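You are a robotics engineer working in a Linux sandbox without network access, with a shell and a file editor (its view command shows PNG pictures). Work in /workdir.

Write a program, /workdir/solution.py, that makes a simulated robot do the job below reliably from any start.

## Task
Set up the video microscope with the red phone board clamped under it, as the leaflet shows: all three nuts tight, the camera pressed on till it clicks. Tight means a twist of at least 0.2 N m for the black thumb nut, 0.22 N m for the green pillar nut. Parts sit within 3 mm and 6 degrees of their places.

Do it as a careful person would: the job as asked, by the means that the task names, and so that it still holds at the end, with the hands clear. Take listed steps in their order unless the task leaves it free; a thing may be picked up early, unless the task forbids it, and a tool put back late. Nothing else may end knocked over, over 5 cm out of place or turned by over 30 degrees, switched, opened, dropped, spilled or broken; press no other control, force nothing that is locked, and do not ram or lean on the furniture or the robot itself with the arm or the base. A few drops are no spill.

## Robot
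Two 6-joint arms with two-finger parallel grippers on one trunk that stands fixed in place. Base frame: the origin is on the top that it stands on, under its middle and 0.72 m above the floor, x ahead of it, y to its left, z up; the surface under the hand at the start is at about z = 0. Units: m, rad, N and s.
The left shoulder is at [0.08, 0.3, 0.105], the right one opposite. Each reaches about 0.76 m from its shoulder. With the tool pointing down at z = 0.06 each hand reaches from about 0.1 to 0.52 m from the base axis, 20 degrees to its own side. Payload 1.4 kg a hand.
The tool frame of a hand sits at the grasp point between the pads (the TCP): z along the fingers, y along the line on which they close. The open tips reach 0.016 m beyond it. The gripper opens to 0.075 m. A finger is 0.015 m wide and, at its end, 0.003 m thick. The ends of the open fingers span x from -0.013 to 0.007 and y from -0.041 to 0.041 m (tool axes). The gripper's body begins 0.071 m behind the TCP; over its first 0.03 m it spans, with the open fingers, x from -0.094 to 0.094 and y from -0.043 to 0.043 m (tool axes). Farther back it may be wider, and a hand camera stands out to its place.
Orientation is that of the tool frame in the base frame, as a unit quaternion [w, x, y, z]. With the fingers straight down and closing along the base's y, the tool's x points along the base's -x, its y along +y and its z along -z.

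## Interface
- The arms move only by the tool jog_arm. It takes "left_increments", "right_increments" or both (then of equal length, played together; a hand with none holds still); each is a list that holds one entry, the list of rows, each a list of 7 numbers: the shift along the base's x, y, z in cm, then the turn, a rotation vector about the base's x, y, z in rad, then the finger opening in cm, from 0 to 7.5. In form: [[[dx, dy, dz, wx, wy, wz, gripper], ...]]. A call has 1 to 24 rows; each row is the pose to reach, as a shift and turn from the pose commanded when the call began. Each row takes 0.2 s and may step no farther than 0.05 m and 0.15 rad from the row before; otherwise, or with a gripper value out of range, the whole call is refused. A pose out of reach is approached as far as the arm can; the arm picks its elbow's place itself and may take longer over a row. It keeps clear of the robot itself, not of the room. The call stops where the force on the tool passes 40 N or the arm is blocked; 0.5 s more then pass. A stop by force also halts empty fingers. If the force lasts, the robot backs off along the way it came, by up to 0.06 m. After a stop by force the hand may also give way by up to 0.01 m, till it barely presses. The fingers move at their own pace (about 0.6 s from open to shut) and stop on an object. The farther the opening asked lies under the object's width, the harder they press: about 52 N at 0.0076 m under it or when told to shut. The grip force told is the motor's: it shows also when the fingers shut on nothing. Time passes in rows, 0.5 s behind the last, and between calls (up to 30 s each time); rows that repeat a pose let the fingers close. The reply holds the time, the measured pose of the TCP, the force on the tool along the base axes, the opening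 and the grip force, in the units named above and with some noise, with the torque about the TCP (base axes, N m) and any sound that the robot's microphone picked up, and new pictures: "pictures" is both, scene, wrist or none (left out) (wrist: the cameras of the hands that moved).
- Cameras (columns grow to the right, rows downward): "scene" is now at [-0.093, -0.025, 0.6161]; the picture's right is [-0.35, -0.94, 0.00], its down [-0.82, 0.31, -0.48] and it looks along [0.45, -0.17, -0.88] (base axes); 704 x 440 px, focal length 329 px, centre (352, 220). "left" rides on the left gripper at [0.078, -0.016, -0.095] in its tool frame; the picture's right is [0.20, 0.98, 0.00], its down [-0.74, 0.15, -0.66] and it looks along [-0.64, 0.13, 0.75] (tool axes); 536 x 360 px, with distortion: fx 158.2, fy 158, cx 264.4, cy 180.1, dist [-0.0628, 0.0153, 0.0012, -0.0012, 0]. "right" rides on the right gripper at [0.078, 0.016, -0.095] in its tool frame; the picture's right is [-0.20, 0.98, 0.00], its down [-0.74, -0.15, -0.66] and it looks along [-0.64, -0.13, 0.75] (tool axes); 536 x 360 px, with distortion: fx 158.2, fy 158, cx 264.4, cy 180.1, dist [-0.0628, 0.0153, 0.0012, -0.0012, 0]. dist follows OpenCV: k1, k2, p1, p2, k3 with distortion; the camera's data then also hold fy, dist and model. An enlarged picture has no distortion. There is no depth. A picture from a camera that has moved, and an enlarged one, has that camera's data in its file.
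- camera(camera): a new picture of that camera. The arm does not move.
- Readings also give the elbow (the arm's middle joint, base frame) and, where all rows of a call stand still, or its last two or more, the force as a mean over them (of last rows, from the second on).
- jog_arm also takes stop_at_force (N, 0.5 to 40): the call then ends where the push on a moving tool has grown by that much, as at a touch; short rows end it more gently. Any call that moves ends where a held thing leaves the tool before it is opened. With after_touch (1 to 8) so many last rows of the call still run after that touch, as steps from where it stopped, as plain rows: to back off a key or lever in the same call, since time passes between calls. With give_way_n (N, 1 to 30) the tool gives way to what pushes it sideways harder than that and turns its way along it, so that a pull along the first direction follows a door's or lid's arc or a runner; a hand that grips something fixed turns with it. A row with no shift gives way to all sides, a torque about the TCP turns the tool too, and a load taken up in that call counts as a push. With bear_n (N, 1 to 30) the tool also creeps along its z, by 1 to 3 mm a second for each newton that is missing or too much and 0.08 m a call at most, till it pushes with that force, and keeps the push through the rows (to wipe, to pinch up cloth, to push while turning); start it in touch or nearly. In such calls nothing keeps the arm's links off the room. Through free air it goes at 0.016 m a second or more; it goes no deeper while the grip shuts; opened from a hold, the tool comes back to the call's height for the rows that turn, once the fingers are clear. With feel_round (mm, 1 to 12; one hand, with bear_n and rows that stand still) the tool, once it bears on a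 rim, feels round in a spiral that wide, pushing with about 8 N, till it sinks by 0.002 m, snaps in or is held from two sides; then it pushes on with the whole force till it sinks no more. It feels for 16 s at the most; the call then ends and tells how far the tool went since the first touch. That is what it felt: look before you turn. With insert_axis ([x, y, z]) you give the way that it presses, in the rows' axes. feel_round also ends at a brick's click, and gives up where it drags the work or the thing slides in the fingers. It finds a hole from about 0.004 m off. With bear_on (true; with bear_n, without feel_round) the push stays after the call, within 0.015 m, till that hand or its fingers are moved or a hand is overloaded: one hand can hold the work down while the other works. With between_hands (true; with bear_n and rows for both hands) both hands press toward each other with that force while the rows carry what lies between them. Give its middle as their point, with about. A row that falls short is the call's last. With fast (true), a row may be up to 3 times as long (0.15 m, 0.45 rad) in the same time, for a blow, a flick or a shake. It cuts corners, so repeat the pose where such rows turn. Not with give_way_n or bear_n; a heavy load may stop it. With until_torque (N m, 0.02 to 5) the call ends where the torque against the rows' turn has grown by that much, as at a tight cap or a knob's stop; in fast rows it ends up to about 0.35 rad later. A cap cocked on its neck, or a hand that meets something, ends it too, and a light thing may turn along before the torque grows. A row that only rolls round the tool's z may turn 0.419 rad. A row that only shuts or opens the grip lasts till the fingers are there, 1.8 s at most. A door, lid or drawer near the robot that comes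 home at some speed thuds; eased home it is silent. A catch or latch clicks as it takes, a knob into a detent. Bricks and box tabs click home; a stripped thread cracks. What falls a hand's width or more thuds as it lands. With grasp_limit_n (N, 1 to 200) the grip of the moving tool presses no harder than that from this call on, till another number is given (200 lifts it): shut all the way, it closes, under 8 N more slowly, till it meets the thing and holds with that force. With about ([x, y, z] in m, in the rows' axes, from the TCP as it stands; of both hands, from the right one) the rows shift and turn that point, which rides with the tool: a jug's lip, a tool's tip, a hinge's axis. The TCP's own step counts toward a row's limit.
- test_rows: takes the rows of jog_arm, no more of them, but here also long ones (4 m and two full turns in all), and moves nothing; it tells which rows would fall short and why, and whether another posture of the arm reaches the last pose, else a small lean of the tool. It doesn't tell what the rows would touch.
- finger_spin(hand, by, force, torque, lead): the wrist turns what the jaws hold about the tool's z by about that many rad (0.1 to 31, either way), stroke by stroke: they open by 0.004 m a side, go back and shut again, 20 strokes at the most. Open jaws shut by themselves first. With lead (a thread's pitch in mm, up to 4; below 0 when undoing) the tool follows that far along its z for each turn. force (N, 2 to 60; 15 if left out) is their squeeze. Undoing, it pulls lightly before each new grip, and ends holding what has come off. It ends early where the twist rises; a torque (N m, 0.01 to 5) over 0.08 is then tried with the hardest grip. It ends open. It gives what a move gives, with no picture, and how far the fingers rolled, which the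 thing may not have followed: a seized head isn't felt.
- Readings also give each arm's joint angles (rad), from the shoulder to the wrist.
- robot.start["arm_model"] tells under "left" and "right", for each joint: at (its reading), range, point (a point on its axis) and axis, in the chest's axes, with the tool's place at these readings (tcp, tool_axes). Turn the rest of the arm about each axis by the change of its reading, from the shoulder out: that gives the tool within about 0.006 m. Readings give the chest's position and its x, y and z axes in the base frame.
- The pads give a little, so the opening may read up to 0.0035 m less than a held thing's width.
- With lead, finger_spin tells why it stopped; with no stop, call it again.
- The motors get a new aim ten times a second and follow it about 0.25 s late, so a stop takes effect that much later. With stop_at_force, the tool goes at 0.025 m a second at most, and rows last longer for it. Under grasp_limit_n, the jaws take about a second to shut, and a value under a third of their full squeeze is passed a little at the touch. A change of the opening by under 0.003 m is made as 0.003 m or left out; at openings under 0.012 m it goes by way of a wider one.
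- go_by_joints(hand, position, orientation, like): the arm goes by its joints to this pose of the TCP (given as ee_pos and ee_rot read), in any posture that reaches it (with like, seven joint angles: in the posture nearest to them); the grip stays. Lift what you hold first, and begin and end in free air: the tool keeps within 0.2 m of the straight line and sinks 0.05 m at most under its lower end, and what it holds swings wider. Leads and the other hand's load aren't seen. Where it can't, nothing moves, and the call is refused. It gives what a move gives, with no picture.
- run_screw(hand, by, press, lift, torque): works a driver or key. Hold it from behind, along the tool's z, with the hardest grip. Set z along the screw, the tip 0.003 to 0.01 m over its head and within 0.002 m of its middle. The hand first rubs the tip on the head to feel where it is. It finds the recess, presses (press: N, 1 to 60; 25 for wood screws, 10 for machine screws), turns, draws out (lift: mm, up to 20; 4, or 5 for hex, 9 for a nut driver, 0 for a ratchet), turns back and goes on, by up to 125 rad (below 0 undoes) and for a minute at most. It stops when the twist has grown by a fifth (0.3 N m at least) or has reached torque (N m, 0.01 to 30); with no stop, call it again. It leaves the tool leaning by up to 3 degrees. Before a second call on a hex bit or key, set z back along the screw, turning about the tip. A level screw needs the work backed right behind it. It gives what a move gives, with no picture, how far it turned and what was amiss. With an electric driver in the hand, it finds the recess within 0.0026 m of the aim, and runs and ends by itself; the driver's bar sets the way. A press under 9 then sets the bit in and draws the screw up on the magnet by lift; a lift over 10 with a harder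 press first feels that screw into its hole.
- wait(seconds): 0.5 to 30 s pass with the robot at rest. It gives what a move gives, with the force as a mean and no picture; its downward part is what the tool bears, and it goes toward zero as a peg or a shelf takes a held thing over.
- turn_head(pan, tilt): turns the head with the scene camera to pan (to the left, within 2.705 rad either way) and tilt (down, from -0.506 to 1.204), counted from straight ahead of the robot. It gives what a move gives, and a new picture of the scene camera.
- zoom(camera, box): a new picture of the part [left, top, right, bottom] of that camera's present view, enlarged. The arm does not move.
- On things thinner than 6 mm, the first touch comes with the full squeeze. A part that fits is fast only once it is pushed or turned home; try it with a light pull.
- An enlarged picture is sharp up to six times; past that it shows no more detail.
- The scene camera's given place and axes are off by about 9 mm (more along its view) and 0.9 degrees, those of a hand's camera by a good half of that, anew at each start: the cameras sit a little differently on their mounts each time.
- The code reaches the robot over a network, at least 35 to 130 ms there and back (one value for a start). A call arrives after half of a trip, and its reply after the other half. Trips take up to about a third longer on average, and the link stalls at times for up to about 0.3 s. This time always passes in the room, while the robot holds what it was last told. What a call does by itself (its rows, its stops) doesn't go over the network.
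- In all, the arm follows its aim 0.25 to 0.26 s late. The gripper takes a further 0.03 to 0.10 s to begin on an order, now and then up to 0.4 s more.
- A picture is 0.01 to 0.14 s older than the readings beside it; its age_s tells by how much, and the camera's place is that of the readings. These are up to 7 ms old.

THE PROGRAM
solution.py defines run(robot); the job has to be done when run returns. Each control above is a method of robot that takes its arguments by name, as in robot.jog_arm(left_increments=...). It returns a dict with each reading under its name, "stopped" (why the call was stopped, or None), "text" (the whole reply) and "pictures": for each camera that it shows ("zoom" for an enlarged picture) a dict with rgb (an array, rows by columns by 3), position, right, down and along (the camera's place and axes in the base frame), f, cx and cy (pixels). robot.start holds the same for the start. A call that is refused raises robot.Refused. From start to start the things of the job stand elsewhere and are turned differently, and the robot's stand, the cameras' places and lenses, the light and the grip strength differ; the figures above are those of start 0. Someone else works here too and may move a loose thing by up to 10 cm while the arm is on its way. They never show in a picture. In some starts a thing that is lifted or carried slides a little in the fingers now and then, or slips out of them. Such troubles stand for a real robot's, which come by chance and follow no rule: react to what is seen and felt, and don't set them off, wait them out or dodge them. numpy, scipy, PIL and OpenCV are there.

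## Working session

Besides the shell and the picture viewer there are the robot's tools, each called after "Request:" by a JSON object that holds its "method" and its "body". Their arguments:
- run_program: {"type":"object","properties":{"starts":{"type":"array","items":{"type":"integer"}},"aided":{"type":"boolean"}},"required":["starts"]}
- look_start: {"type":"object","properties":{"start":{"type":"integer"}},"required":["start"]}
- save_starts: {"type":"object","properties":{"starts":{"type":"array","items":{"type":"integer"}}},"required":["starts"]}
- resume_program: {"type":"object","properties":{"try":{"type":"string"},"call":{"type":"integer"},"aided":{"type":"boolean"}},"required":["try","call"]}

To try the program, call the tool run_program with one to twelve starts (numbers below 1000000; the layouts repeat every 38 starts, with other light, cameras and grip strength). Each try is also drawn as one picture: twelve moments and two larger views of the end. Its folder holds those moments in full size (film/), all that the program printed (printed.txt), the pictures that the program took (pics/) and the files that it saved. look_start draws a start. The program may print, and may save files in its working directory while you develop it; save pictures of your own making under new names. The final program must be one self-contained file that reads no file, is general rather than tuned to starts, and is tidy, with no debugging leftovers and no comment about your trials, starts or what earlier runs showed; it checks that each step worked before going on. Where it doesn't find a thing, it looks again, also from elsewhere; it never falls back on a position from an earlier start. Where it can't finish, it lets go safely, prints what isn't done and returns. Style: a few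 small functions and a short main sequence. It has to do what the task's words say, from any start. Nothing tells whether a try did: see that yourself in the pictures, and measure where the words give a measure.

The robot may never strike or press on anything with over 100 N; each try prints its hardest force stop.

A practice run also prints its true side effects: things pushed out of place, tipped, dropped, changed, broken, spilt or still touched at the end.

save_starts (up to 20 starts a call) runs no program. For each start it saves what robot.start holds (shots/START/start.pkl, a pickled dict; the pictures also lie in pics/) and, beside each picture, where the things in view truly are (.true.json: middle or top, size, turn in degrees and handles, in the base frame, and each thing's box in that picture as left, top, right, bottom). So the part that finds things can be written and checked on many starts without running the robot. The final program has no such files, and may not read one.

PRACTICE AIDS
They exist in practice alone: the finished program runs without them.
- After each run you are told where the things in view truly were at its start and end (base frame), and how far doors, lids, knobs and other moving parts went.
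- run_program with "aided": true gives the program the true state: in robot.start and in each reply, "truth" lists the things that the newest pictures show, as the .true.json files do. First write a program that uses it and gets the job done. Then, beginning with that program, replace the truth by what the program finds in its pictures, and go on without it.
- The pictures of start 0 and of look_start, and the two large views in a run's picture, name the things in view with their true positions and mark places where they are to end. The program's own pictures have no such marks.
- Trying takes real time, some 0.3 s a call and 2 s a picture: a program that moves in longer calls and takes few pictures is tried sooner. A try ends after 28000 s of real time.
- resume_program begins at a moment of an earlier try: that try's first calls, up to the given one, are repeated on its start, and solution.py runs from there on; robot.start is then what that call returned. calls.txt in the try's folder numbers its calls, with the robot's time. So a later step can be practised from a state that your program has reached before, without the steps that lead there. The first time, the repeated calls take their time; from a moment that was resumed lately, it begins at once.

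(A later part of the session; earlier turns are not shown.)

```bash
cd /workdir && cat dev/src/25_search.py dev/src/80_survey.py
```

```text
# ---------------------------------------------------------------- finding things by colour and outline

def tones(rgb):
    """Colours as two ratios and a brightness, all logarithmic."""
    v = np.log(np.asarray(rgb, np.float32) + 15)
    return np.stack([v[..., 0] - v[..., 1], v[..., 2] - v[..., 1], v.max(-1)], -1)


def likeness(seen, expected):
    """How well tones agree, from 0 to 1, allowing for shade and shine."""
    d = seen - expected
    width = 0.085 + 0.22 * np.hypot(expected[..., 0], expected[..., 1]) + 0.07 * (expected[..., 2] < 4.35)
    return np.exp(-0.5 * ((d[..., 0] ** 2 + d[..., 1] ** 2) / width ** 2 + (d[..., 2] / 0.5) ** 2))


def is_mat(seen):
    d = seen - tones(TABLE_COLOUR)
    return (np.hypot(d[..., 0], d[..., 1]) < 0.075) & (d[..., 2] > -0.9) & (d[..., 2] < 0.4)


TABLE_GRID = np.array([(x, y, 0.0) for x in range(-60, 760, 20) for y in range(-900, 700, 20)])


class Survey:
    """A wide view of the table, and which of its pixels show the bare mat, the robot, or a thing already found."""

    def __init__(self, camera, view, robot_bodies):
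        self.camera, self.view = camera, view
        self.robot = np.zeros(view.rgb.shape[:2], bool)
        for shape, T in robot_bodies:
            for solid in shape.solids:
                self.robot |= self.outline(solid, T, 3)
        colours = self.lookup(view.rgb, view.project(TABLE_GRID[view.inside(view.project(TABLE_GRID))]))
        mat = TABLE_COLOUR
        for width in (0.09, 0.06, 0.04):
            mat = np.median(colours[np.hypot(*(tones(colours) - tones(mat))[:, :2].T) < width], axis=0)
        self.rgb = cv2.transform(cv2.GaussianBlur(view.rgb, (0, 0), 1.0), np.diag(TABLE_COLOUR / mat))
        self.mat = np.concatenate([is_mat(tones(rows)) for rows in np.array_split(self.rgb, 12)])
        self.explained, self.covered = self.robot.copy(), np.zeros_like(self.robot)

    def outline(self, solid, T, margin):
        mask, corners = np.zeros(self.robot.shape, np.uint8), apply(T, solid.corners)
        corners = corners[(corners - self.view.T[:3, 3]) @ self.view.T[:3, 2] > 15]
        if len(corners):
            hull = cv2.convexHull(np.clip(self.view.project(corners), -20000, 20000).astype(np.int32))
            cv2.fillConvexPoly(mask, hull, 1)
            cv2.polylines(mask, [hull], True, 1, int(2 * margin * self.view.scale(corners.mean(0))) + 1)
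        return mask > 0

    def explain(self, shape, T):
        for solid in shape.solids:
            mask = self.outline(solid, T, 4)
            self.covered |= mask
            self.explained[mask] |= likeness(tones(self.rgb[mask]), tones(0.85 * solid.colour)) > 0.1

    def lookup(self, image, pixels):
        at = np.clip(np.round(pixels).astype(int), 0, self.view.size - 1)
        return image[at[..., 1], at[..., 0]]

    def candidates(self, shape, rest, turns, most):
        """Places where the shape's colours fill its outline and the mat lies round it, the likeliest first."""
        middle, cells = apply(rest, shape.middle), int(1.3 * shape.radius / 3) + 4
        grid = np.stack(np.meshgrid(np.arange(-80, 800, 3.0), np.arange(-950, 750, 3.0), middle[2:]), -1)[:, :, 0]
        pixels = self.view.project(grid)
        seen, mat = tones(self.lookup(self.rgb, pixels)), self.lookup(self.mat, pixels)
        unknown = self.lookup(self.explained, pixels) | ~self.view.inside(pixels)
        like = np.max([likeness(seen, tones(0.85 * np.array(c))) for c in {tuple(s.colour) for s in shape.solids if s.radius > 0.3 * shape.radius}], 0)
        like, mat = np.float32(np.minimum(2 * like, 1) * ~mat * ~unknown), np.float32(np.where(unknown, 0.4, mat))
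        patch = np.stack(np.meshgrid(*[3.0 * np.arange(-cells, cells + 1)] * 2, [-3000]), -1).reshape(-1, 3)
        outline = (cast([(shape, rest)], middle + 3000 * UP, unit(patch))[2] == 0).reshape(2 * cells + 1, -1)
        away = 3 * ndimage.distance_transform_edt(~outline) - 0.4 * middle[2]
        strength = np.zeros(like.shape)
        for turn in turns:
            inner, rim = (ndimage.rotate(mask / mask.sum(), -math.degrees(turn), reshape=False, order=1) for mask in (outline, (away > 2) & (away < 11)))
            filled = cv2.filter2D(like, -1, inner - 0.7 * rim)
            strength = np.maximum(strength, filled * np.minimum(1.6 * cv2.filter2D(mat, -1, rim), 1))
        peaks = (strength == ndimage.maximum_filter(strength, int(shape.radius / 3) + 3)) & (strength > max(0.05, 0.3 * strength.max()))
        return grid[peaks][np.argsort(-strength[peaks])[:most]]

    def agreement(self, shape, T, shifts):
        """How much the picture looks like the shape at T, for each of these level shifts."""
        view, middle = self.view, apply(T, shape.middle)
        corners, rim = view.project(apply(T, shape.corners)), 5 * view.scale(middle)
        lo, hi = corners.min(0) - rim, corners.max(0) + rim
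        step = math.sqrt(np.prod(hi - lo) / 400)
        pixels = np.stack(np.meshgrid(np.arange(lo[0], hi[0], step), np.arange(lo[1], hi[1], step)), -1)
        _, colour, owner = cast([(shape, T)], view.T[:3, 3], view.rays(pixels.reshape(-1, 2)))
        inside = (owner == 0).reshape(pixels.shape[:2])
        distance, nearest = ndimage.distance_transform_edt(~inside, return_indices=True)
        used = distance <= max(rim / step, 1)
        expected, inside = tones(colour).reshape(*inside.shape, 3)[nearest[0], nearest[1]][used], inside[used]
        at = pixels[used] + (view.project(middle + shifts) - view.project(middle))[:, None]
        like = likeness(tones(self.lookup(self.rgb, at)), expected) * ~self.lookup(self.mat, at)
        like = np.where(self.lookup(self.explained, at) | ~view.inside(at, 0), 0.25, like)
        return like[:, inside].mean(1) - 0.7 * like[:, ~inside].mean(1)

    def find(self, shape, rest, symmetry, others, most=6):
        """The best fit of a shape that lies as rest says, turned any way, with its merit."""
        reach = np.linspace(-1, 1, 9) * max(0.22 * shape.radius, 6)
        shifts = np.array([(x, y, 0) for x in reach for y in reach])
        turns = np.arange(0, 2 * PI / symmetry, min(11 / shape.radius, 0.26))
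        guesses = []
        for place in self.candidates(shape, rest, turns, most):
            for turn in turns:
                T = pose(R=rz(turn)) @ rest
                T[:2, 3] += (place - apply(T, shape.middle))[:2]
                agreement = self.agreement(shape, T, shifts)
                guesses.append((agreement.max(), pose(shifts[agreement.argmax()]) @ T))
        best, tried = (0.0, None), []
        for _, T in sorted(guesses, key=lambda guess: -guess[0]):
            if len(tried) < 6 and all(norm(gap(T, U) * (1, 1, 1, 0, 0, 30)) > 14 for U in tried):
                tried.append(T)
                doubt = max(2.5, 0.04 * shape.radius)
                fit = locate(self.view, shape, T, spread((doubt, doubt, 2), (0.012, 0.012, 0.07 if len(turns) > 1 else 0.001)), others)
                merit = fit.score * self.agreement(shape, fit.T, np.zeros((1, 3)))[0] * (fit.count > 12)
                best = max(best, (merit, fit), key=lambda found: found[0])
        return best


# ---------------------------------------------------------------- getting to know the bench

def rise(arm):
    """Takes a hand from where it starts up and back over its own foot."""
    (x, y, _), path, T = arm.T[:3, 3], [], arm.T
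    for height, tilt in ((135, 0.05), (175, 0.2), (220, 0.38), (290, 0.65)):
        start, T = T, pose((x, y, height), ry(PI - tilt))
        path += arm.along(T, start=start)
    arm.send(path)
    arm.swing(PARKED)


def mark(bench, thing, surveys):
    thing.found = True
    for survey in surveys:
        survey.camera.recall(survey.view)
        survey.explain(thing.shape, thing.T)


def spot(bench, thing, surveys):
    """Looks for the thing in these wide views, of which the last is the newest; tells whether it is found."""
    finds = []
    for survey in surveys:
        survey.camera.recall(survey.view)
        merit, fit = survey.find(thing.shape, pose((0, 0, thing.rest)), thing.symmetry, bench.scene(thing) + bench.robot_bodies())
        finds.append((merit, fit, survey))
    merit, fit, survey = max(finds, key=lambda find: find[0])
    if merit > 0.25:
        survey.camera.recall(survey.view)
        thing.put(None, pose((*fit.T[:2, 3], thing.rest), rz(yaw_of(fit.T))), ON_TABLE)
        bench.learn(survey.camera, thing, fit)
        for other in surveys:
            other.camera.recall(other.view)
            if other is not survey:
                bench.see(other.view, other.camera, thing, 0.6)
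        mark(bench, thing, surveys)
    return merit > 0.25


def survey_table(bench):
    """Finds the stand and all parts, the coloured and the large ones first, and maps what else stands about."""
    surveys = [Survey(bench.head, bench.head.mosaic(pan, TABLE_GRID), bench.robot_bodies()) for pan in (0.5, -0.6)]
    for thing in sorted(bench.things, key=lambda t: (t is not bench.stand, np.ptp(t.shape.solids[0].colour) < 60, -t.shape.radius)):
        if not spot(bench, thing, surveys):
            raise Trouble(f'the {thing.name} is not to be seen')
        if thing.rest:
            holder = bench.add(Thing(bench.belief, 'holder', HOLDER if thing.shape is MONITOR else BLOCK, 2))
            holder.put(thing, lifted(thing.T, -thing.rest), spread(0.5, 0.005))
            holder.attach(None)
            mark(bench, holder, surveys)
    bench.clutter = Clutter(surveys)


def see_fingers(bench, arm):
    """Learns how the hand's camera sits from a picture of the fingers."""
    jaws = bench.jaws
    jaws.shape = fingers(round(arm.width, 1))
    jaws.put(arm, arm.T, spread(0.1, 0.001))
    return bench.see(arm.camera.zoom(jaws.corners[jaws.shape.corners[:, 2] > -50]), arm.camera, jaws, 0.35, [])


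def viewpoints(bench, arm, point, count):
    """Unlike joint angles, all in free air, at which the hand's camera has the point before it."""
    choices = []
    for q in np.random.default_rng(0).uniform((-1.4, -0.5, 0.9, 0, -0.6, -1.2), (1.4, 0.7, 2.2, 1.3, 0.6, 1.2), (3000, 6)):
        T = fk(arm.hand, q)
        x, y, z = apply(inv(T @ arm.camera.local), point)
        if 110 < T[2, 3] < 260 and T[2, 2] < -0.5 and abs(x) < 0.7 * z and abs(y) < 0.45 * z:
            choices.append((norm((x, y, z)), q))
    choices = [q for _, q in sorted(choices, key=lambda choice: choice[0])[:150]]
    choices = [q for q, room in zip(choices, bench.clearance(arm, choices, WIDE_OPEN)) if room > 38][:40]
    chosen = choices[:1]
    while len(chosen) < count:
        chosen.append(max(choices, key=lambda q: min(norm(q - other) for other in chosen)))
    return chosen


def calibrate(bench):
    """Learns where the hands and cameras truly are, from views of the stand and of the fingers."""
    bench.look(bench.head, [bench.stand])
    for arm in bench.arms:
        see_fingers(bench, arm)
        for q in viewpoints(bench, arm, bench.stand.middle, 4):
            bench.travel(arm, q)
            bench.look(arm.camera, [bench.stand])
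            see_fingers(bench, arm)


def wide_views(bench, place):
    """Ever more views of the table, the first of the surroundings of that place."""
    head, way = bench.head, place - bench.head.T[:3, 3]
    for arm in bench.arms:
        bench.park(arm)
    near = TABLE_GRID[np.linalg.norm(TABLE_GRID - place, axis=1) < 170]
    for pan, points in ((math.atan2(way[1], way[0]), near), (0.7, TABLE_GRID), (-0.8, TABLE_GRID)):
        yield Survey(head, head.mosaic(pan, points), bench.robot_bodies())


def find_again(bench, thing):
    thing.found = False
    for survey in wide_views(bench, thing.middle):
        for other in bench.things:
            if other.found:
                mark(bench, other, [survey])
        if spot(bench, thing, [survey]):
            return
    raise Trouble(f'the {thing.name} is not to be found')
```

```bash
cd /workdir && cat dev/src/30_kin.py dev/src/40_belief.py dev/src/50_arm.py
```

```text
# ---------------------------------------------------------------- kinematics

SIDE = {'left': 1, 'right': -1}
UPPER_ARM, FOREARM, FOREARM_BEND, WRIST, HAND = 264.0, 252.2, 0.2405, 74.0, np.array([44.0, 0.0, 166.3])
Q_LOW = np.array([-2.58, -1.535, 0.035, -1.535, -1.535, -2.059])
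Q_HIGH = np.array([2.58, 2.059, 3.054, 1.535, 1.535, 2.059])


def links(hand, q):
    """The shoulder, elbow, wrist and hand points, and the tool's pose, at these joint angles."""
    R = rz(q[0])
    shoulder = np.array([60, 300 * SIDE[hand], 105]) + 20 * R[:, 0]
    elbow = shoulder + UPPER_ARM * (R @ ry(q[1])[:, 2])
    wrist = elbow + FOREARM * (R @ ry(q[1] + q[2] - FOREARM_BEND)[:, 2])
    R = R @ ry(q[1] + q[2] + q[3])
    root = wrist + WRIST * R[:, 2]
    R = R @ rx(q[4]) @ rz(q[5])
    return shoulder, elbow, wrist, root, pose(root + R @ HAND, R)


def fk(hand, q):
    return links(hand, q)[4]


def ik(hand, T):
    """Joint angles for that tool pose (limits are not checked), or None out of reach."""
    w = T[:3, 3] - T[:3, :3] @ HAND - (60, 300 * SIDE[hand], 105)
    turn = math.atan2(w[1], w[0])
    M = rz(-turn) @ T[:3, :3]
    pitch = math.atan2(M[0, 2], M[2, 2]) % (2 * PI)
    out, up = math.hypot(w[0], w[1]) - 20 - WRIST * math.sin(pitch), w[2] - WRIST * math.cos(pitch)
    c = (out * out + up * up - UPPER_ARM ** 2 - FOREARM ** 2) / (2 * UPPER_ARM * FOREARM)
    if abs(c) > 1:
        return None
    bend = math.acos(c)
    lean = math.atan2(out, up) - math.atan2(FOREARM * math.sin(bend), UPPER_ARM + FOREARM * c)
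    bend += FOREARM_BEND
    return np.array([turn, lean, bend, pitch - lean - bend, -math.asin(np.clip(M[1, 2], -1, 1)), math.atan2(M[1, 0], M[1, 1])])


def jacobian(hand, q):
    """The tool's move (shift, turn) for each joint's turn."""
    shoulder, elbow, wrist, root, T = links(hand, q)
    R = rz(q[0])
    axes = np.array([UP, R[:, 1], R[:, 1], R[:, 1], R @ ry(q[1] + q[2] + q[3])[:, 0], T[:3, 2]])
    points = np.array([shoulder - 20 * R[:, 0], shoulder, elbow, wrist, root, root])
    return np.c_[np.cross(axes, T[:3, 3] - points), axes].T


# ---------------------------------------------------------------- what is known, and how well

def lever(r):
    """Turns a rigid move about one point into the same move about a point r farther on."""
    return np.block([[np.eye(3), np.cross(r, np.eye(3))], [np.zeros((3, 3)), np.eye(3)]])


def both(R):
    return np.kron(np.eye(2), R)


def spread(shift, turn):
    """The covariance of a move with those errors, each one number or three."""
    return np.diag(np.r_[np.broadcast_to(shift, 3), np.broadcast_to(turn, 3)] ** 2)


class Belief:
    """A Kalman filter over the errors of the joint readings, of the cameras' mounts and of all things' poses."""
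    SIZE = 6 * 32

    def __init__(self):
        self.P, self.owners, self.used = np.zeros((self.SIZE, self.SIZE)), [], 0

    def claim(self, owner, cov):
        slot = slice(self.used, self.used + len(cov))
        self.P[slot, slot], self.used = cov, slot.stop
        self.owners.append(owner)
        return slot

    def observe(self, H, info, pull):
        """Takes in a measurement of H x, given as its information and that times its deviation."""
        gain = self.P @ H.T @ np.linalg.inv(np.eye(len(H)) + info @ H @ self.P @ H.T)
        change = gain @ pull
        self.P = self.P - gain @ info @ H @ self.P
        self.P = (self.P + self.P.T) / 2
        for owner in self.owners:
            owner.nudge(change[owner.slot])

    def fade(self, slot, kept, cov):
        """Keeps only that share of what is known in the slot, and adds new doubt."""
        self.P[slot] *= np.reshape(kept, (-1, 1))
        self.P[:, slot] *= kept
        self.P[slot, slot] += cov


class Frame:
    """An uncertain pose that rides on a parent frame (None: the base)."""

    def __init__(self, belief, parent, local, cov):
        self.belief, self.parent, self.local, self.slot = belief, parent, local, belief.claim(self, cov)

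    @property
    def T(self):
        return self.local if self.parent is None else self.parent.T @ self.local

    def nudge(self, change):
        self.local = moved(self.local, change)

    def slope(self, other=None):
        """How its pose moves with each of the filter's unknowns, in the base frame or as seen from another."""
        H = np.zeros((6, Belief.SIZE))
        H[:, self.slot] = np.eye(6) if self.parent is None else both(self.parent.T[:3, :3])
        for frame, sign in ((self.parent, 1), (other, -1)):
            if frame is not None:
                H += sign * lever(self.T[:3, 3] - frame.T[:3, 3]) @ frame.slope()
        return H

    def doubt(self, other=None):
        H = self.slope(other)
        return H @ self.belief.P @ H.T

    def loosen(self, cov):
        self.belief.fade(self.slot, 1.0, cov)

    def put(self, parent, T, cov):
        """Forgets where it was."""
        self.parent, self.local = parent, T if parent is None else inv(parent.T) @ T
        self.belief.fade(self.slot, 0.0, cov)

    def attach(self, parent):
        """From now on it rides on that frame."""
        back, A = np.eye(4) if parent is None else inv(parent.T), np.eye(Belief.SIZE)
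        A[self.slot] = both(back[:3, :3]) @ self.slope(parent)
        self.belief.P = A @ self.belief.P @ A.T
        self.parent, self.local = parent, back @ self.T


# ---------------------------------------------------------------- arms and cameras

# How far the joints may be from their readings: for good, in one posture, and after one move.
JOINT_ERROR = np.array([[15, 15, 18, 35, 35, 50], [4, 4, 5, 6, 6, 6], [1.5, 0.6, 0.6, 1, 1.5, 2]]) / 1000
PARKED = np.array([0.0, -0.8, 1.3, 0.7, 0.0, 0.0])
STIFFNESS = np.array([80, 80, 80, 10, 10, 10]) * 1000.0                # of the joints, in N mm per rad
SHAKE = 0.011, -0.009, 0.007, -0.005, 0.0035, -0.002, 0, 0
WIDE_OPEN, FULL_SQUEEZE = 75.0, 200


class Stopped(Trouble):
    """A move ended before its last row."""


class Arm:
    """One arm. Its poses and joint angles are true ones, as far as they are known, not those that it reads."""

    def __init__(self, robot, belief, hand):
        self.robot, self.belief, self.hand = robot, belief, hand
        self.errors, self.slot = np.zeros(18), belief.claim(self, np.diag(JOINT_ERROR.ravel() ** 2))
        self.read(robot.start)
        self.aim, self.opening, self.held = self.reading, WIDE_OPEN, None
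        self.camera = Camera(robot, belief, hand, self, spread(4.5, 0.006))

    def read(self, reply):
        j, mirror = reply[self.hand + '_joint angles'], -SIDE[self.hand]
        q = np.array([mirror * j[0], j[1], j[3], j[4], mirror * (j[5] - PI / 2), mirror * j[6]])
        J, miss = jacobian(self.hand, q)[:3], 1000 * np.array(reply[self.hand + '_ee_pos']) - fk(self.hand, q)[:3, 3]
        self.reading = q + J.T @ np.linalg.solve(J @ J.T + np.eye(3) * 200 ** 2, miss)
        self.width, self.squeeze = 1000 * reply[self.hand + '_width'], reply[self.hand + '_grasp_force']
        self.force = np.array(reply.get(self.hand + '_mean force', reply[self.hand + '_ft_force']))
        self.torque, self.report = np.array(reply[self.hand + '_torque']), reply.get('text', '')

    @property
    def offset(self):
        return self.errors.reshape(3, 6).sum(0)

    @property
    def q(self):
        return self.reading + self.offset

    @property
    def T(self):
        return fk(self.hand, self.q)

    @property
    def aimed(self):
        """Where the tool would come to rest if nothing held it back."""
        return fk(self.hand, self.aim + self.offset)

    def nudge(self, change):
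        self.errors = self.errors + change

    def slope(self):
        H = np.zeros((6, Belief.SIZE))
        H[:, self.slot] = np.tile(jacobian(self.hand, self.q), 3)
        return H

    def leeway(self, q):
        """How far the joints are from their ends."""
        return min((q - self.offset - Q_LOW).min(), (Q_HIGH - q + self.offset).min())

    def solve(self, T, margin=0.02):
        q = ik(self.hand, T)
        return q if q is not None and self.leeway(q) > margin and q[2] > 0.45 else None

    def take(self, reply):
        """Takes in the readings after a move."""
        before = self.reading
        self.read(reply)
        kept = np.repeat([1, math.exp(-(norm(self.reading - before) / 0.6) ** 2), 0], 6)
        self.errors *= kept
        self.belief.fade(self.slot, kept, np.diag(JOINT_ERROR.ravel() ** 2 * (1 - kept ** 2)))

    def send(self, path, **options):
        """Runs through these joint angles, one row each."""
        for start in range(0, len(path), 24):
            aims, begin = [q - self.offset for q in path[start:start + 24]], fk(self.hand, self.aim)
            rows = [[*map(float, gap(begin, fk(self.hand, q)) * (0.1, 0.1, 0.1, 1, 1, 1)), self.opening / 10] for q in aims]
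            reply = self.robot.jog_arm(**{self.hand + '_increments': [rows]}, **options)
            self.take(reply)
            self.aim = aims[-1]
            if reply['stopped'] or 'out of reach' in reply['text']:
                self.aim = self.reading
                raise Stopped(reply['stopped'] or 'a pose was out of reach')

    def along(self, T, step=25.0, turn=0.1, start=None):
        """Joint angles on the straight line to T."""
        start = self.aimed if start is None else start
        way = gap(start, T)
        count = int(max(norm(way[:3]) / step, norm(way[3:]) / turn)) + 1
        path = [self.solve(moved(start, way * (k + 1) / count), -0.01) for k in range(count)]
        if any(q is None for q in path):
            raise Trouble('a pose is out of reach')
        return path

    def line(self, T, step=25.0, **options):
        self.send(self.along(T, step), **options)

    def swing(self, *stops):
        """Goes straight in joint angles from each stop to the next, slowing down at each."""
        path = [self.aim + self.offset]
        for stop in stops:
            steps = joint_steps(self.hand, path[-1], stop, 32.0, 0.13)
            path += [(3 * steps[0] + steps[1]) / 4, *steps[1:-1], (steps[-2] + 3 * stop) / 4, stop]
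        self.send(path[1:])

    def shake(self, q):
        """A dying shake about q, which keeps friction from leaving an error; it moves the tool as little as can be."""
        J = jacobian(self.hand, q)[:3] * np.array([[1], [1], [2]])
        signs = min(product((1, -1), (1.3,), (1.3, -1.3), *[(1, -1)] * 3), key=lambda s: norm(J @ s))
        return [q + size * np.array(signs) for size in SHAKE]

    def settle(self, T, within=(0.8, 0.8, 0.8)):
        """Goes to T through free air."""
        for _ in range(3):
            path = self.along(T, 12.0)
            self.send(path + self.shake(path[-1]))
            if norm(gap(self.T, T)[:3] / within) < 1:
                break

    def pushing(self, T, point, force):
        """The joint angles to aim at, for the tool to stand at T and push that point straight down with that force."""
        q = ik(self.hand, T)
        return q - force * (lever(point - T[:3, 3]) @ jacobian(self.hand, q))[2] / STIFFNESS

    def relax(self):
        """Stops pushing."""
        self.line(self.T, 6.0)

    def grip(self, opening, squeeze=FULL_SQUEEZE):
        self.opening = opening
        self.send([self.aim + self.offset] * (3 if squeeze == FULL_SQUEEZE else 8), grasp_limit_n=squeeze)

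    def bodies(self, q):
        """The arm at those joint angles, as shapes with their poses; the fingers come first, the foot last."""
        shoulder, elbow, _, _, T = links(self.hand, q)
        return [(fingers(round(self.width), 1.5), T), (PALM, T), (FORE_LINK, pose(elbow, rz(q[0]) @ ry(q[1] + q[2]))),
                (UPPER_LINK, pose(shoulder, rz(q[0]) @ ry(q[1]))), (FOOT, pose((60, 300 * SIDE[self.hand], 0)))]

    def balls(self, q, opening):
        """Balls that fill the arm at those joint angles, six for its links first."""
        _, elbow, wrist, _, T = links(self.hand, q)
        hand = hand_balls(round(opening))
        return np.r_[np.c_[np.linspace(elbow, wrist, 6), np.linspace(55, 42, 6)], np.c_[apply(T, hand[:, :3]), hand[:, 3]]]


def joint_steps(hand, a, b, step, turn):
    """Joint angles from a to b, close enough that the tool goes and turns no farther than that between two."""
    speeds = [jacobian(hand, a + (b - a) * share) @ (b - a) for share in (0, 0.25, 0.5, 0.75, 1)]
    count = max(max(norm(v[:3]) / step, norm(v[3:]) / turn, np.abs(b - a).max() / 0.2) for v in speeds)
    return list(np.linspace(a, b, int(count) + 2))


class Camera(Frame):
    def __init__(self, robot, belief, name, parent, cov):
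        self.robot, self.name, self.lens = robot, name, robot.start['pictures'][name]
        super().__init__(belief, parent, inv(parent.T) @ told_pose(self.lens), cov)
        self.size = np.array(self.lens['rgb'].shape[1::-1])

    def pixels(self, points):
        """Where the points lie in its whole picture."""
        v = apply(inv(self.T), points)
        v = np.clip(v[:, :2] / np.maximum(v[:, 2:], 1.0), -2, 2)
        k1, k2 = self.lens['dist'][:2] if 'dist' in self.lens else (0, 0)
        r2 = dots(v, v)[:, None]
        return v * (1 + k1 * r2 + k2 * r2 ** 2) * self.lens['f'] + (self.lens['cx'], self.lens['cy'])

    def recall(self, view):
        view.T = self.T

    def enlarge(self, corner, size):
        box = [int(round(v)) for v in (*corner, *(corner + size))]
        return self.robot.zoom(camera=self.name, box=box)['pictures']['zoom']

    def zoom(self, points, margin=8.0):
        """An enlarged picture of the points."""
        pixels = np.clip(self.pixels(points), 0, self.size)
        lo, hi = pixels.min(0), pixels.max(0)
        margin *= self.lens['f'] / norm(np.mean(points, 0) - self.T[:3, 3])
        size = self.size * np.clip(((hi - lo + 2 * margin) / self.size).max(), 1 / 6, 0.8)
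        return View(self.enlarge(np.clip((lo + hi - size) / 2, 0, self.size - size), size), self.T)


class Head(Camera):
    """The scene camera; it rides on the pose that the robot tells for it."""

    def __init__(self, robot, belief):
        neck = Frame(belief, None, told_pose(robot.start['pictures']['scene']), spread(0, 0))
        super().__init__(robot, belief, 'scene', neck, spread(8.0, 0.012))

    def turn(self, pan, tilt=1.0):
        picture = self.robot.turn_head(pan=pan, tilt=tilt)['pictures']['scene']
        self.parent.local = told_pose(picture)
        self.loosen(spread(0.2, 0.0005))
        return picture

    def mosaic(self, pan, points, times=3):
        """The whole view at that pan, pieced together from enlarged pictures where the points lie."""
        whole = self.turn(pan)
        rgb = cv2.resize(np.ascontiguousarray(whole['rgb']), None, fx=times, fy=times)
        whole = dict(whole, rgb=rgb, **{key: whole[key] * times for key in ('f', 'cx', 'cy')})
        pixels, tile = self.pixels(points), self.size / times
        for cell in np.unique(pixels[((pixels > 0) & (pixels < self.size)).all(1)] // tile, axis=0):
            part = self.enlarge(np.clip(cell * tile - 2, 0, self.size - tile - 4), tile + 4)
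            k, (x, y), (width, height) = whole['f'] / part['f'], (cell * self.size).astype(int), self.size
            M = np.c_[np.eye(2) * k, [whole[c] - 0.5 - k * (part[c] - 0.5) - at for c, at in (('cx', x), ('cy', y))]]
            piece, plain = cv2.warpAffine(part['rgb'], M, (width, height), borderMode=cv2.BORDER_REPLICATE), rgb[y:y + height, x:x + width]
            plain[:] = np.minimum(piece * (plain.mean((0, 1)) / piece.mean((0, 1))), 255)
        return View(whole, self.T)

    def recall(self, view):
        """Takes the head to stand as it did for that view."""
        self.parent.local = view.told
        view.T = self.T

    def face(self, point):
        """Turns to the point, unless that is well in view."""
        if np.abs(self.pixels(point[None])[0] / self.size - 0.5).max() > 0.33:
            way = point - self.T[:3, 3]
            self.turn(math.atan2(way[1], way[0]), float(np.clip(math.atan2(-way[2], norm(way[:2])), 0.6, 1.15)))
```

```bash
cd /workdir && cat dev/src/60_bench.py dev/src/70_plan.py
```

```text
# ---------------------------------------------------------------- the bench: things, looking and finding a way

ROUND = 24                                        # the symmetry given to round things
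ON_TABLE = spread((25, 25, 0.1), (0.001, 0.001, 0.2))
MODEL_ERROR = spread(0.12, 0.003)


class Thing(Frame):
    """Something with a shape. It lies at height rest till it is moved, and looks the same after each 1/symmetry turn."""

    def __init__(self, belief, name, shape, symmetry=1, rest=0.0):
        super().__init__(belief, None, pose(), spread(0, 0))
        self.name, self.shape, self.symmetry, self.rest = name, shape, symmetry, rest
        self.found = self.seated = False

    @property
    def middle(self):
        return apply(self.T, self.shape.middle)

    @property
    def corners(self):
        return apply(self.T, self.shape.corners)

    def turns(self):
        return [pose(R=rz(2 * PI * k / self.symmetry)) for k in range(self.symmetry)]


class Clutter:
    """How far points are from whatever else stands about: all that could lie behind pixels which don't show bare mat."""
    CELL, CORNER, COUNT = 10.0, np.array([-400.0, -1100.0, 0.0]), (140, 220, 72)

    def __init__(self, surveys):
        floor = np.stack(np.meshgrid(*map(np.arange, self.COUNT[:2]), 0, indexing='ij'), -1)[:, :, 0] * self.CELL + self.CORNER
        free, mat = np.zeros((*floor.shape[:2], 30), bool), np.zeros(floor.shape[:2], bool)
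        for survey in surveys:
            bare = cv2.morphologyEx(survey.mat.astype(np.uint8), cv2.MORPH_OPEN, np.ones((7, 7))) > 0
            clear = cv2.morphologyEx((bare | survey.covered).astype(np.uint8), cv2.MORPH_CLOSE, np.ones((5, 5))) > 0
            for level in reversed(range(free.shape[2])):
                pixels = survey.view.project(floor + UP * level * self.CELL)
                inside = survey.view.inside(pixels)
                free[..., level] |= inside & (survey.lookup(clear, pixels) | survey.lookup(survey.robot, pixels) & (floor[..., 0] < 150))
            mat |= inside & survey.lookup(bare, pixels)
        labels, _ = ndimage.label(ndimage.binary_opening(mat))
        rows = np.argwhere(labels == np.bincount(labels[labels > 0]).argmax())
        table = cv2.fillConvexPoly(np.zeros(mat.shape, np.uint8), cv2.convexHull(np.r_[rows, rows * (0, 1)][:, ::-1].astype(np.int32)), 1)
        height = np.where(free.any(2), np.minimum((free.argmax(2) + 1) // 2, 8), self.COUNT[2])
        height[floor[..., 0] < 20] = 0
        self.set_heights(ndimage.median_filter(np.where(table, height, self.COUNT[2]), 2))

    def set_heights(self, height):
        self.height, self.room = height, np.full(self.COUNT, np.inf, np.float32)
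        for level in np.unique(height[height > 0]):
            aside, above = ndimage.distance_transform_edt(height < level), np.maximum(np.arange(self.COUNT[2]) - level + 1, 0)
            self.room = np.minimum(self.room, self.CELL * np.hypot(aside[..., None], above, dtype=np.float32))

    def distance(self, points):
        return ndimage.map_coordinates(self.room, ((points - self.CORNER) / self.CELL).T, order=1, mode='nearest')


class Bench:
    def __init__(self, robot):
        self.robot, self.belief = robot, Belief()
        self.arms = [Arm(robot, self.belief, hand) for hand in SIDE]
        self.head = Head(robot, self.belief)
        self.things, self.clutter = [], None
        self.jaws, self.stand = Thing(self.belief, 'fingers', None), self.add(Thing(self.belief, 'stand', STAND))

    def add(self, thing):
        self.things.append(thing)
        return thing

    def scene(self, *without):
        return [(thing.shape, thing.T) for thing in self.things if thing.found and thing not in without]

    def robot_bodies(self):
        return [body for arm in self.arms for body in arm.bodies(arm.q)] + [MAST]

    def see(self, view, camera, thing, least=0.45, others=None):
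        """Fits the thing to the view and, if it is there, learns from that; tells whether it is."""
        view.T = camera.T
        if others is None:
            others = self.scene(thing) + (self.robot_bodies() if camera is self.head else camera.parent.bodies(camera.parent.q)[:1])
        fit = locate(view, thing.shape, thing.T, thing.doubt(camera) + MODEL_ERROR, others)
        return fit.count >= 12 and fit.score >= least and self.learn(camera, thing, fit)

    def learn(self, camera, thing, fit):
        """Takes in a fit, allowing for a model that is a little off, most of all in the distance that its size tells."""
        carry, sight = lever(fit.T[:3, 3] - fit.middle), np.r_[fit.middle - camera.T[:3, 3], 0, 0, 0] * 0.12 / thing.shape.radius
        soften = np.linalg.inv(np.eye(6) + fit.info @ (carry @ MODEL_ERROR @ carry.T + np.outer(sight, sight)))
        self.belief.observe(thing.slope(camera), soften @ fit.info, soften @ (fit.pull + fit.info @ gap(thing.T, fit.T)))
        return True

    def look(self, camera, things, points=None, margin=8.0):
        """Takes one picture of the things, or of those points of them; gives those that it shows where they should be."""
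        points = np.concatenate([thing.corners for thing in things]) if points is None else points
        if camera is self.head:
            camera.face(points.mean(0))
        view = camera.zoom(points, margin)
        return [thing for thing in things if self.see(view, camera, thing)]

    def clearance(self, arm, path, opening, load=None, without=()):
        """The least room round the arm, and round a load (points in the tool frame), at each of these joint angles."""
        balls = np.array([arm.balls(q, opening) for q in path])
        if load is not None:
            balls = np.concatenate([balls, [np.c_[apply(fk(arm.hand, q), load), np.zeros(len(load))] for q in path]], 1)
        radius = balls[..., 3] + np.minimum(0.3 * balls[..., 3], 5)
        room = np.minimum(balls[..., 2] + 6, self.clutter.distance(balls[..., :3].reshape(-1, 3)).reshape(radius.shape) + 6) - radius
        other = self.arms[arm is self.arms[0]]
        for bodies, extra in ((self.scene(*without), 0), ([*other.bodies(PARKED), arm.bodies(PARKED)[-1], MAST], 6)):
            for shape, T in bodies:
                local = apply(inv(T), balls[..., :3])
                near = ((local > shape.lo - radius[..., None] - 40) & (local < shape.hi + radius[..., None] + 40)).all(-1)
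                room[near] = np.minimum(room[near], shape.distance(local[near]) - radius[near] - extra)
        for k, q in enumerate(path):
            upper = apply(inv(pose(links(arm.hand, q)[0], rz(q[0]) @ ry(q[1]))), balls[k, 6:, :3])
            room[k, 6:] = np.minimum(room[k, 6:], UPPER_LINK.distance(upper) - radius[k, 6:] - 6)
        return np.minimum(room.min(1), 40)

    def travel(self, arm, q):
        """Takes the arm to those joint angles, with the other one out of the way."""
        for other in self.arms:
            if other is not arm:
                self.park(other)
        arm.swing(*Route(self, arm, q).find())

    def park(self, arm):
        if np.abs(arm.q - PARKED).max() > 0.15:
            arm.swing(*Route(self, arm, PARKED).find())


class Route:
    """The search for a way along which an arm, with what it holds, can swing to a goal."""

    def __init__(self, bench, arm, goal):
        self.bench, self.arm, self.ends = bench, arm, [arm.aim + arm.offset, goal]
        self.load = None if arm.held is None else apply(arm.held.local, arm.held.shape.points[::len(arm.held.shape.points) // 70])
        self.chance, self.checked = np.random.default_rng(0), {}
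        self.tight = self.room(self.ends) - 2

    def room(self, path):
        arm = self.arm
        room = self.bench.clearance(arm, path, arm.width if arm.held else max(arm.width, arm.opening), self.load, [arm.held])
        return np.where([arm.leeway(q) > 0.015 and q[2] > 0.44 for q in path], room, np.minimum(room, 0))

    def tips(self, path):
        return np.array([fk(self.arm.hand, q)[:3, 3] for q in path])

    def free(self, path):
        """Where there is room enough; near its ends the way may be as tight as they are."""
        away = np.linalg.norm(self.tips(path)[:, None] - self.tips(self.ends), axis=2)
        return self.room(path) > np.minimum((self.tight + 0.15 * away).min(1), 22)

    def climb(self, q):
        """Short steps from q toward ever more room."""
        steps = []
        for _ in range(10):
            J = jacobian(self.arm.hand, q) * np.array([[1], [1], [1], [160], [160], [160]])
            tries = q + (unit(self.chance.normal(size=(40, 6)) + (0, 0, 1, 0, 0, 0)) * 22) @ J @ np.linalg.inv(J.T @ J + 900 * np.eye(6))
            room = self.room(tries)
            q = tries[room.argmax()]
            steps.append(q)
            if room.max() > 34:
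                break
        return steps

    def shortest(self, nodes):
        """The shortest chain of nodes from the first to the second with all its links free, or None."""
        spots = np.c_[np.array(nodes) * (60, 60, 60, 60, 60, 40), self.tips(nodes)]
        cost = np.linalg.norm(spots[:, None] - spots, axis=2) ** 1.05 + 40
        while True:
            for (a, b), free in self.checked.items():
                cost[a, b] = cost[b, a] = cost[a, b] if free else np.inf
            before, chain = dijkstra(cost, indices=1, return_predecessors=True)[1], [0]
            if before[0] < 0:
                return None
            while chain[-1] != 1:
                chain.append(before[chain[-1]])
            for link in zip(chain, chain[1:]):
                if link not in self.checked:
                    self.checked[link] = self.free(joint_steps(self.arm.hand, nodes[link[0]], nodes[link[1]], 12.0, 0.1)).all()
                if not self.checked[link]:
                    break
            else:
                return [nodes[k] for k in chain[1:]]

    def find(self):
        nodes = list(self.ends)
        for attempt in range(4):
            stops = []
            for end in self.ends:
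                steps = self.climb(end)
                tucked = np.r_[steps[-1][0], -0.45, 1.2, 1.2, 0, steps[-1][5]]
                stops += steps + [steps[-1] + share * (tucked - steps[-1]) - (0, rise, 0, 0, 0, 0) + self.chance.normal(0, 0.1 * attempt, 6)
                                  for share in (0, 0.2, 0.45, 0.9) for rise in (0, 0.15, 0.35) if share or rise]
            nodes += [q for q, free in zip(stops, self.free(stops)) if free]
            way = self.shortest(nodes)
            if way:
                return way
        raise Trouble('there is no clear way for the arm')


# ---------------------------------------------------------------- choosing a hand and a grasp

TILTS = np.radians([-30, -20, -10, 0, 10, 20, 30, 40, 50, 60])
PAD = np.array([(x, 0, z) for x in np.linspace(-7, 7, 8) for z in np.linspace(-8, TIP, 17)])
STANDOFF = 32.0                                   # how far the hand stays back before and after a grasp


@dataclass(frozen=True)
class Pinch:
    """Where a part can be held: between faces that far apart across a level direction, with the tips down to low."""
    width: float
    low: float
    high: float
    across: float = 0.0
    at: tuple = (0.0, 0.0)
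    cost: float = 0.0
    squeeze: float = FULL_SQUEEZE

    def tool(self, side, tilt):
        """The tool's pose in the part's frame; its fingers lean by tilt about the line on which they close."""
        R = rz(self.across + side * PI / 2) @ ry(PI - tilt)
        pad = PAD @ R.T
        bottom = pad[:, 2].min()
        middle = pad[pad[:, 2] - bottom < self.high - self.low].mean(0)
        return pose((self.at[0] - middle[0], self.at[1] - middle[1], self.low - bottom), R)


@dataclass
class Seat:
    """Where a part belongs on a host. It first meets its guide entry mm higher, and may be let go below let_go mm."""
    host: Thing
    local: np.ndarray
    entry: float
    let_go: float = 0.0
    twist: float = 0.0
    click: bool = False

    @property
    def T(self):
        return self.local if self.host is None else self.host.T @ self.local


class Part(Thing):
    def __init__(self, belief, name, shape, symmetry, pinches, seat, rest=0.0):
        super().__init__(belief, name, shape, symmetry, rest)
        self.pinches, self.seat = pinches, seat


@dataclass
class Plan:
    arm: Arm
    pinch: Pinch
    grasp: np.ndarray                             # the tool's pose in the part's frame
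    cost: float
    pick_turn: np.ndarray = None                  # which of the part's like sides faces the hand, where it lies
    seat_turn: np.ndarray = None                  # and on its seat
    drop: float = 0.0                             # how far above the seat the hand has to let go
    sweep: float = 0.0                            # how far it can turn a nut clockwise from there


def backed(T, distance):
    return T @ pose((0, 0, -distance))


def strain(bench, arm, poses, opening, without=()):
    """A cost for taking the tool through these poses; infinite if it can't be done."""
    path = [arm.solve(T) for T in poses]
    if any(q is None for q in path):
        return np.inf
    room = bench.clearance(arm, [ik(arm.hand, lifted(T, 2.0)) if T[2, 3] < 60 else q for T, q in zip(poses, path)], opening, without=without).min()
    leeway, stretch = min(arm.leeway(q) for q in path), min(q[2] for q in path)
    if room < 0.5:
        return np.inf
    return max(0, 1 - room / 6) + max(0, 1 - leeway / 0.15) + max(0, 0.9 - stretch) + 0.2 * abs(path[0][4]) + 0.05 * abs(path[0][5])


def pick_cost(bench, part, T, plan, without=()):
    tool = T @ plan.grasp
    poses = [tool, backed(tool, STANDOFF / 2), backed(tool, STANDOFF), lifted(tool, STANDOFF)]
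    return strain(bench, plan.arm, poses, plan.pinch.width + 13, without)


def seat_cost(bench, part, seat, T, plan):
    """A cost for setting the part down at T from above, and the height at which it has to be let go."""
    tool, opening = T @ plan.grasp, plan.pinch.width + 8
    entering = strain(bench, plan.arm, [lifted(tool, seat.entry + rise) for rise in (0, 14)], opening, [part])
    for drop in np.arange(0, seat.let_go + 0.1, 12) if entering < np.inf else ():
        low = lifted(tool, drop)
        cost = strain(bench, plan.arm, [low, backed(low, STANDOFF), lifted(tool, (drop + seat.entry) / 2)], opening, [part])
        if cost < np.inf:
            return max(entering, cost) + 0.012 * drop, drop
    return np.inf, 0.0


def grasps(bench, part, tilts):
    return [Plan(arm, pinch, pinch.tool(side, tilt), pinch.cost + (0.5 * tilt if tilt > 0 else -2 * tilt))
            for arm, pinch, side, tilt in product(bench.arms, part.pinches, (1, -1)[:1 + part.symmetry % 2], tilts)]


def seatings(bench, part, seat):
    """All ways to hold the part that let a hand set it on that seat, the best first."""
    plans = []
    for plan in grasps(bench, part, TILTS):
        costs, drops = np.array([seat_cost(bench, part, seat, seat.T @ turn, plan) for turn in part.turns()]).T
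        best, cost = costs.argmin(), costs.min()
        if seat.twist:
            cost, best, steps = min((costs[np.arange(k - n, k + 1)].mean() + 4 / n, k, n) for k in range(ROUND) for n in range(2, 9))
            plan.sweep = steps * 2 * PI / ROUND
        plan.seat_turn, plan.drop = part.turns()[best], drops[best]
        plan.cost += cost
        if cost < np.inf:
            plans.append(plan)
    return sorted(plans, key=lambda plan: plan.cost)


def best_pick(bench, part, plans):
    """The best of these plans for the part as it lies, or None."""
    best = None
    for plan in plans:
        if best and plan.cost > best.cost:
            break
        for turn in part.turns():
            cost = plan.cost + pick_cost(bench, part, part.T @ turn, plan)
            if cost < (best.cost if best else np.inf):
                best = replace(plan, cost=cost, pick_turn=turn)
    return best


def free_spots(bench, part):
    """Poses for the part on open table, the handiest first."""
    grid = np.array([(x, y, 10.0) for x in range(140, 520, 20) for y in range(-420, 421, 20)])
    room = bench.clutter.distance(grid)
    for shape, T in bench.scene(part) + [arm.bodies(PARKED)[-1] for arm in bench.arms] + [MAST]:
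        room = np.minimum(room, shape.distance(apply(inv(T), grid)))
    room -= norm((part.shape.hi - part.shape.lo)[:2]) / 2
    merit, places = np.minimum(room, 45) - 0.06 * np.linalg.norm(grid - (280, 0, 0), axis=1), []
    for k in np.argsort(-merit):
        if room[k] > 10 and all(norm(grid[k] - place) > 70 for place in places):
            places.append(grid[k])
    turns = np.arange(0, 2 * PI / part.symmetry - 0.01, PI / 6)
    return [pose((x, y, 0), rz(turn)) @ pose(-part.shape.middle * (1, 1, 0)) for x, y, _ in places[:14] for turn in turns]


def setting_down(bench, part, T, plans):
    """The best of these plans for setting the part down at T."""
    return min((replace(plan, cost=plan.cost + pick_cost(bench, part, T @ turn, plan, [part]), seat_turn=turn)
                for plan in plans for turn in part.turns()[::max(part.symmetry // 8, 1)]), key=lambda plan: plan.cost)


def stopover(bench, part, plans, most):
    """A plan and a place on the table from which one of these plans can take the part on, all for less than most."""
    firsts = [best_pick(bench, part, [plan]) for plan in grasps(bench, part, TILTS[3:8:2])]
    firsts, best = sorted(filter(None, firsts), key=lambda plan: plan.cost)[:6], None
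    plans = [plan for arm in bench.arms for plan in [p for p in plans if p.arm is arm][:3]]
    for T in free_spots(bench, part) if firsts else ():
        onward = setting_down(bench, part, T, plans).cost
        if onward < most:
            first = setting_down(bench, part, T, firsts)
            if onward + first.cost / 4 < most:
                most, best = onward + first.cost / 4, (first, Seat(None, T, 0))
    return best


def choose(bench, part):
    """How to take the part and where to: to its seat or, if it lies badly for that, to a better place first."""
    plans = seatings(bench, part, part.seat)
    if not plans:
        raise Trouble(f'no hand can reach the place of the {part.name}')
    direct = best_pick(bench, part, plans)
    cost = direct.cost if direct else np.inf
    detour = stopover(bench, part, plans, cost - 1.2) if cost > plans[0].cost + 1.6 and part.shape is not BOARD else None
    if not (direct or detour):
        raise Trouble(f'no hand can take the {part.name} as it lies')
    return detour or (direct, part.seat)


def kit(bench):
    """The parts in the order of the leaflet."""
    def part(name, shape, symmetry, pinches, host, place, entry, let_go=0.0, turn=0.0, rest=0.0, **fastening):
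        seat = Seat(host, pose(place, rz(turn)), entry, let_go, **fastening)
        return bench.add(Part(bench.belief, name, shape, symmetry, pinches, seat, rest))

    def on_pillar(name, shape, symmetry, pinches, z):
        return part(name, shape, symmetry, pinches, stand, (PILLAR_X, 0, z), PILLAR_TOP - z, max(150 - z, 0))

    def by_ring(width, high):
        return [Pinch(width, 2, high, across, (-PILLAR_X, 0), 1.2) for across in np.radians([45, 67, 90, 113, 135])]

    stand = bench.stand
    cradle = part('teal cradle', CRADLE, 2, [Pinch(56, 0.6, 5, squeeze=9)], stand, (0, 0, 16), 5)
    part('red phone board', BOARD, 1, [Pinch(40, -1.5, 1.7)], cradle, (0, 0, 5), 2, rest=8)
    sides = ('left', STUD_Y, 0), ('right', -STUD_Y, PI)
    for side, y, turn in sides:
        part(f'{side} gold clamp', CLAMP, 1, [Pinch(20, 1, 8), Pinch(49, 2, 8, PI / 2, (0, -0.5), 0.3)], stand, (0, y, 22.6), STUD_TOP - 22.6, turn=turn)
    for side, y, _ in sides:
        part(f'{side} thumb nut', THUMB_NUT, ROUND, [Pinch(26.2, 5, 15)], stand, (0, y, 30.6), STUD_TOP - 30.6, twist=0.2)
    on_pillar('long spacer', LONG_SPACER, 4, [Pinch(30, 37, 55), Pinch(30, 10, 55)], 16)
    on_pillar('ring lamp', LAMP, 1, [Pinch(30, 4, 22, PI / 2), *by_ring(58, 16)], 71)
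    on_pillar('orange spacer', SHORT_SPACER, 4, [Pinch(30, 3, 20)], 93)
    focus = on_pillar('focus arm', FOCUS_ARM, 1, [Pinch(30, 22, 40, PI / 2, (3, 0)), *by_ring(52, 18)], 113)
    bracket = on_pillar('monitor bracket', BRACKET, 1, [Pinch(30, 2, 24), Pinch(20.8, 2, 24, 0, (0, -45), 0.4)], 153)
    part('washer', WASHER, ROUND, [Pinch(32, 0.4, 5)], stand, (PILLAR_X, 0, 177), PILLAR_TOP - 177)
    part('green nut', PILLAR_NUT, ROUND, [Pinch(34.2, 5, 15)], stand, (PILLAR_X, 0, 182), PILLAR_TOP - 182, twist=0.22)
    lens = part('zoom lens', LENS, ROUND, [Pinch(44, 44, 66)], focus, (-PILLAR_X, 0, -17), 35)
    part('blue camera', CAMERA, ROUND, [Pinch(44, 8, 36)], lens, (0, 0, 75.5), 10.5, click=True)
    part('monitor', MONITOR, 1, [Pinch(14, low, 78, 0, (0, y), 0.004 * abs(y)) for low in (55, 24) for y in (0, 35, -35)],
         bracket, (0, -84.3, 5), 19, rest=4)
    return bench.things[1:]
```

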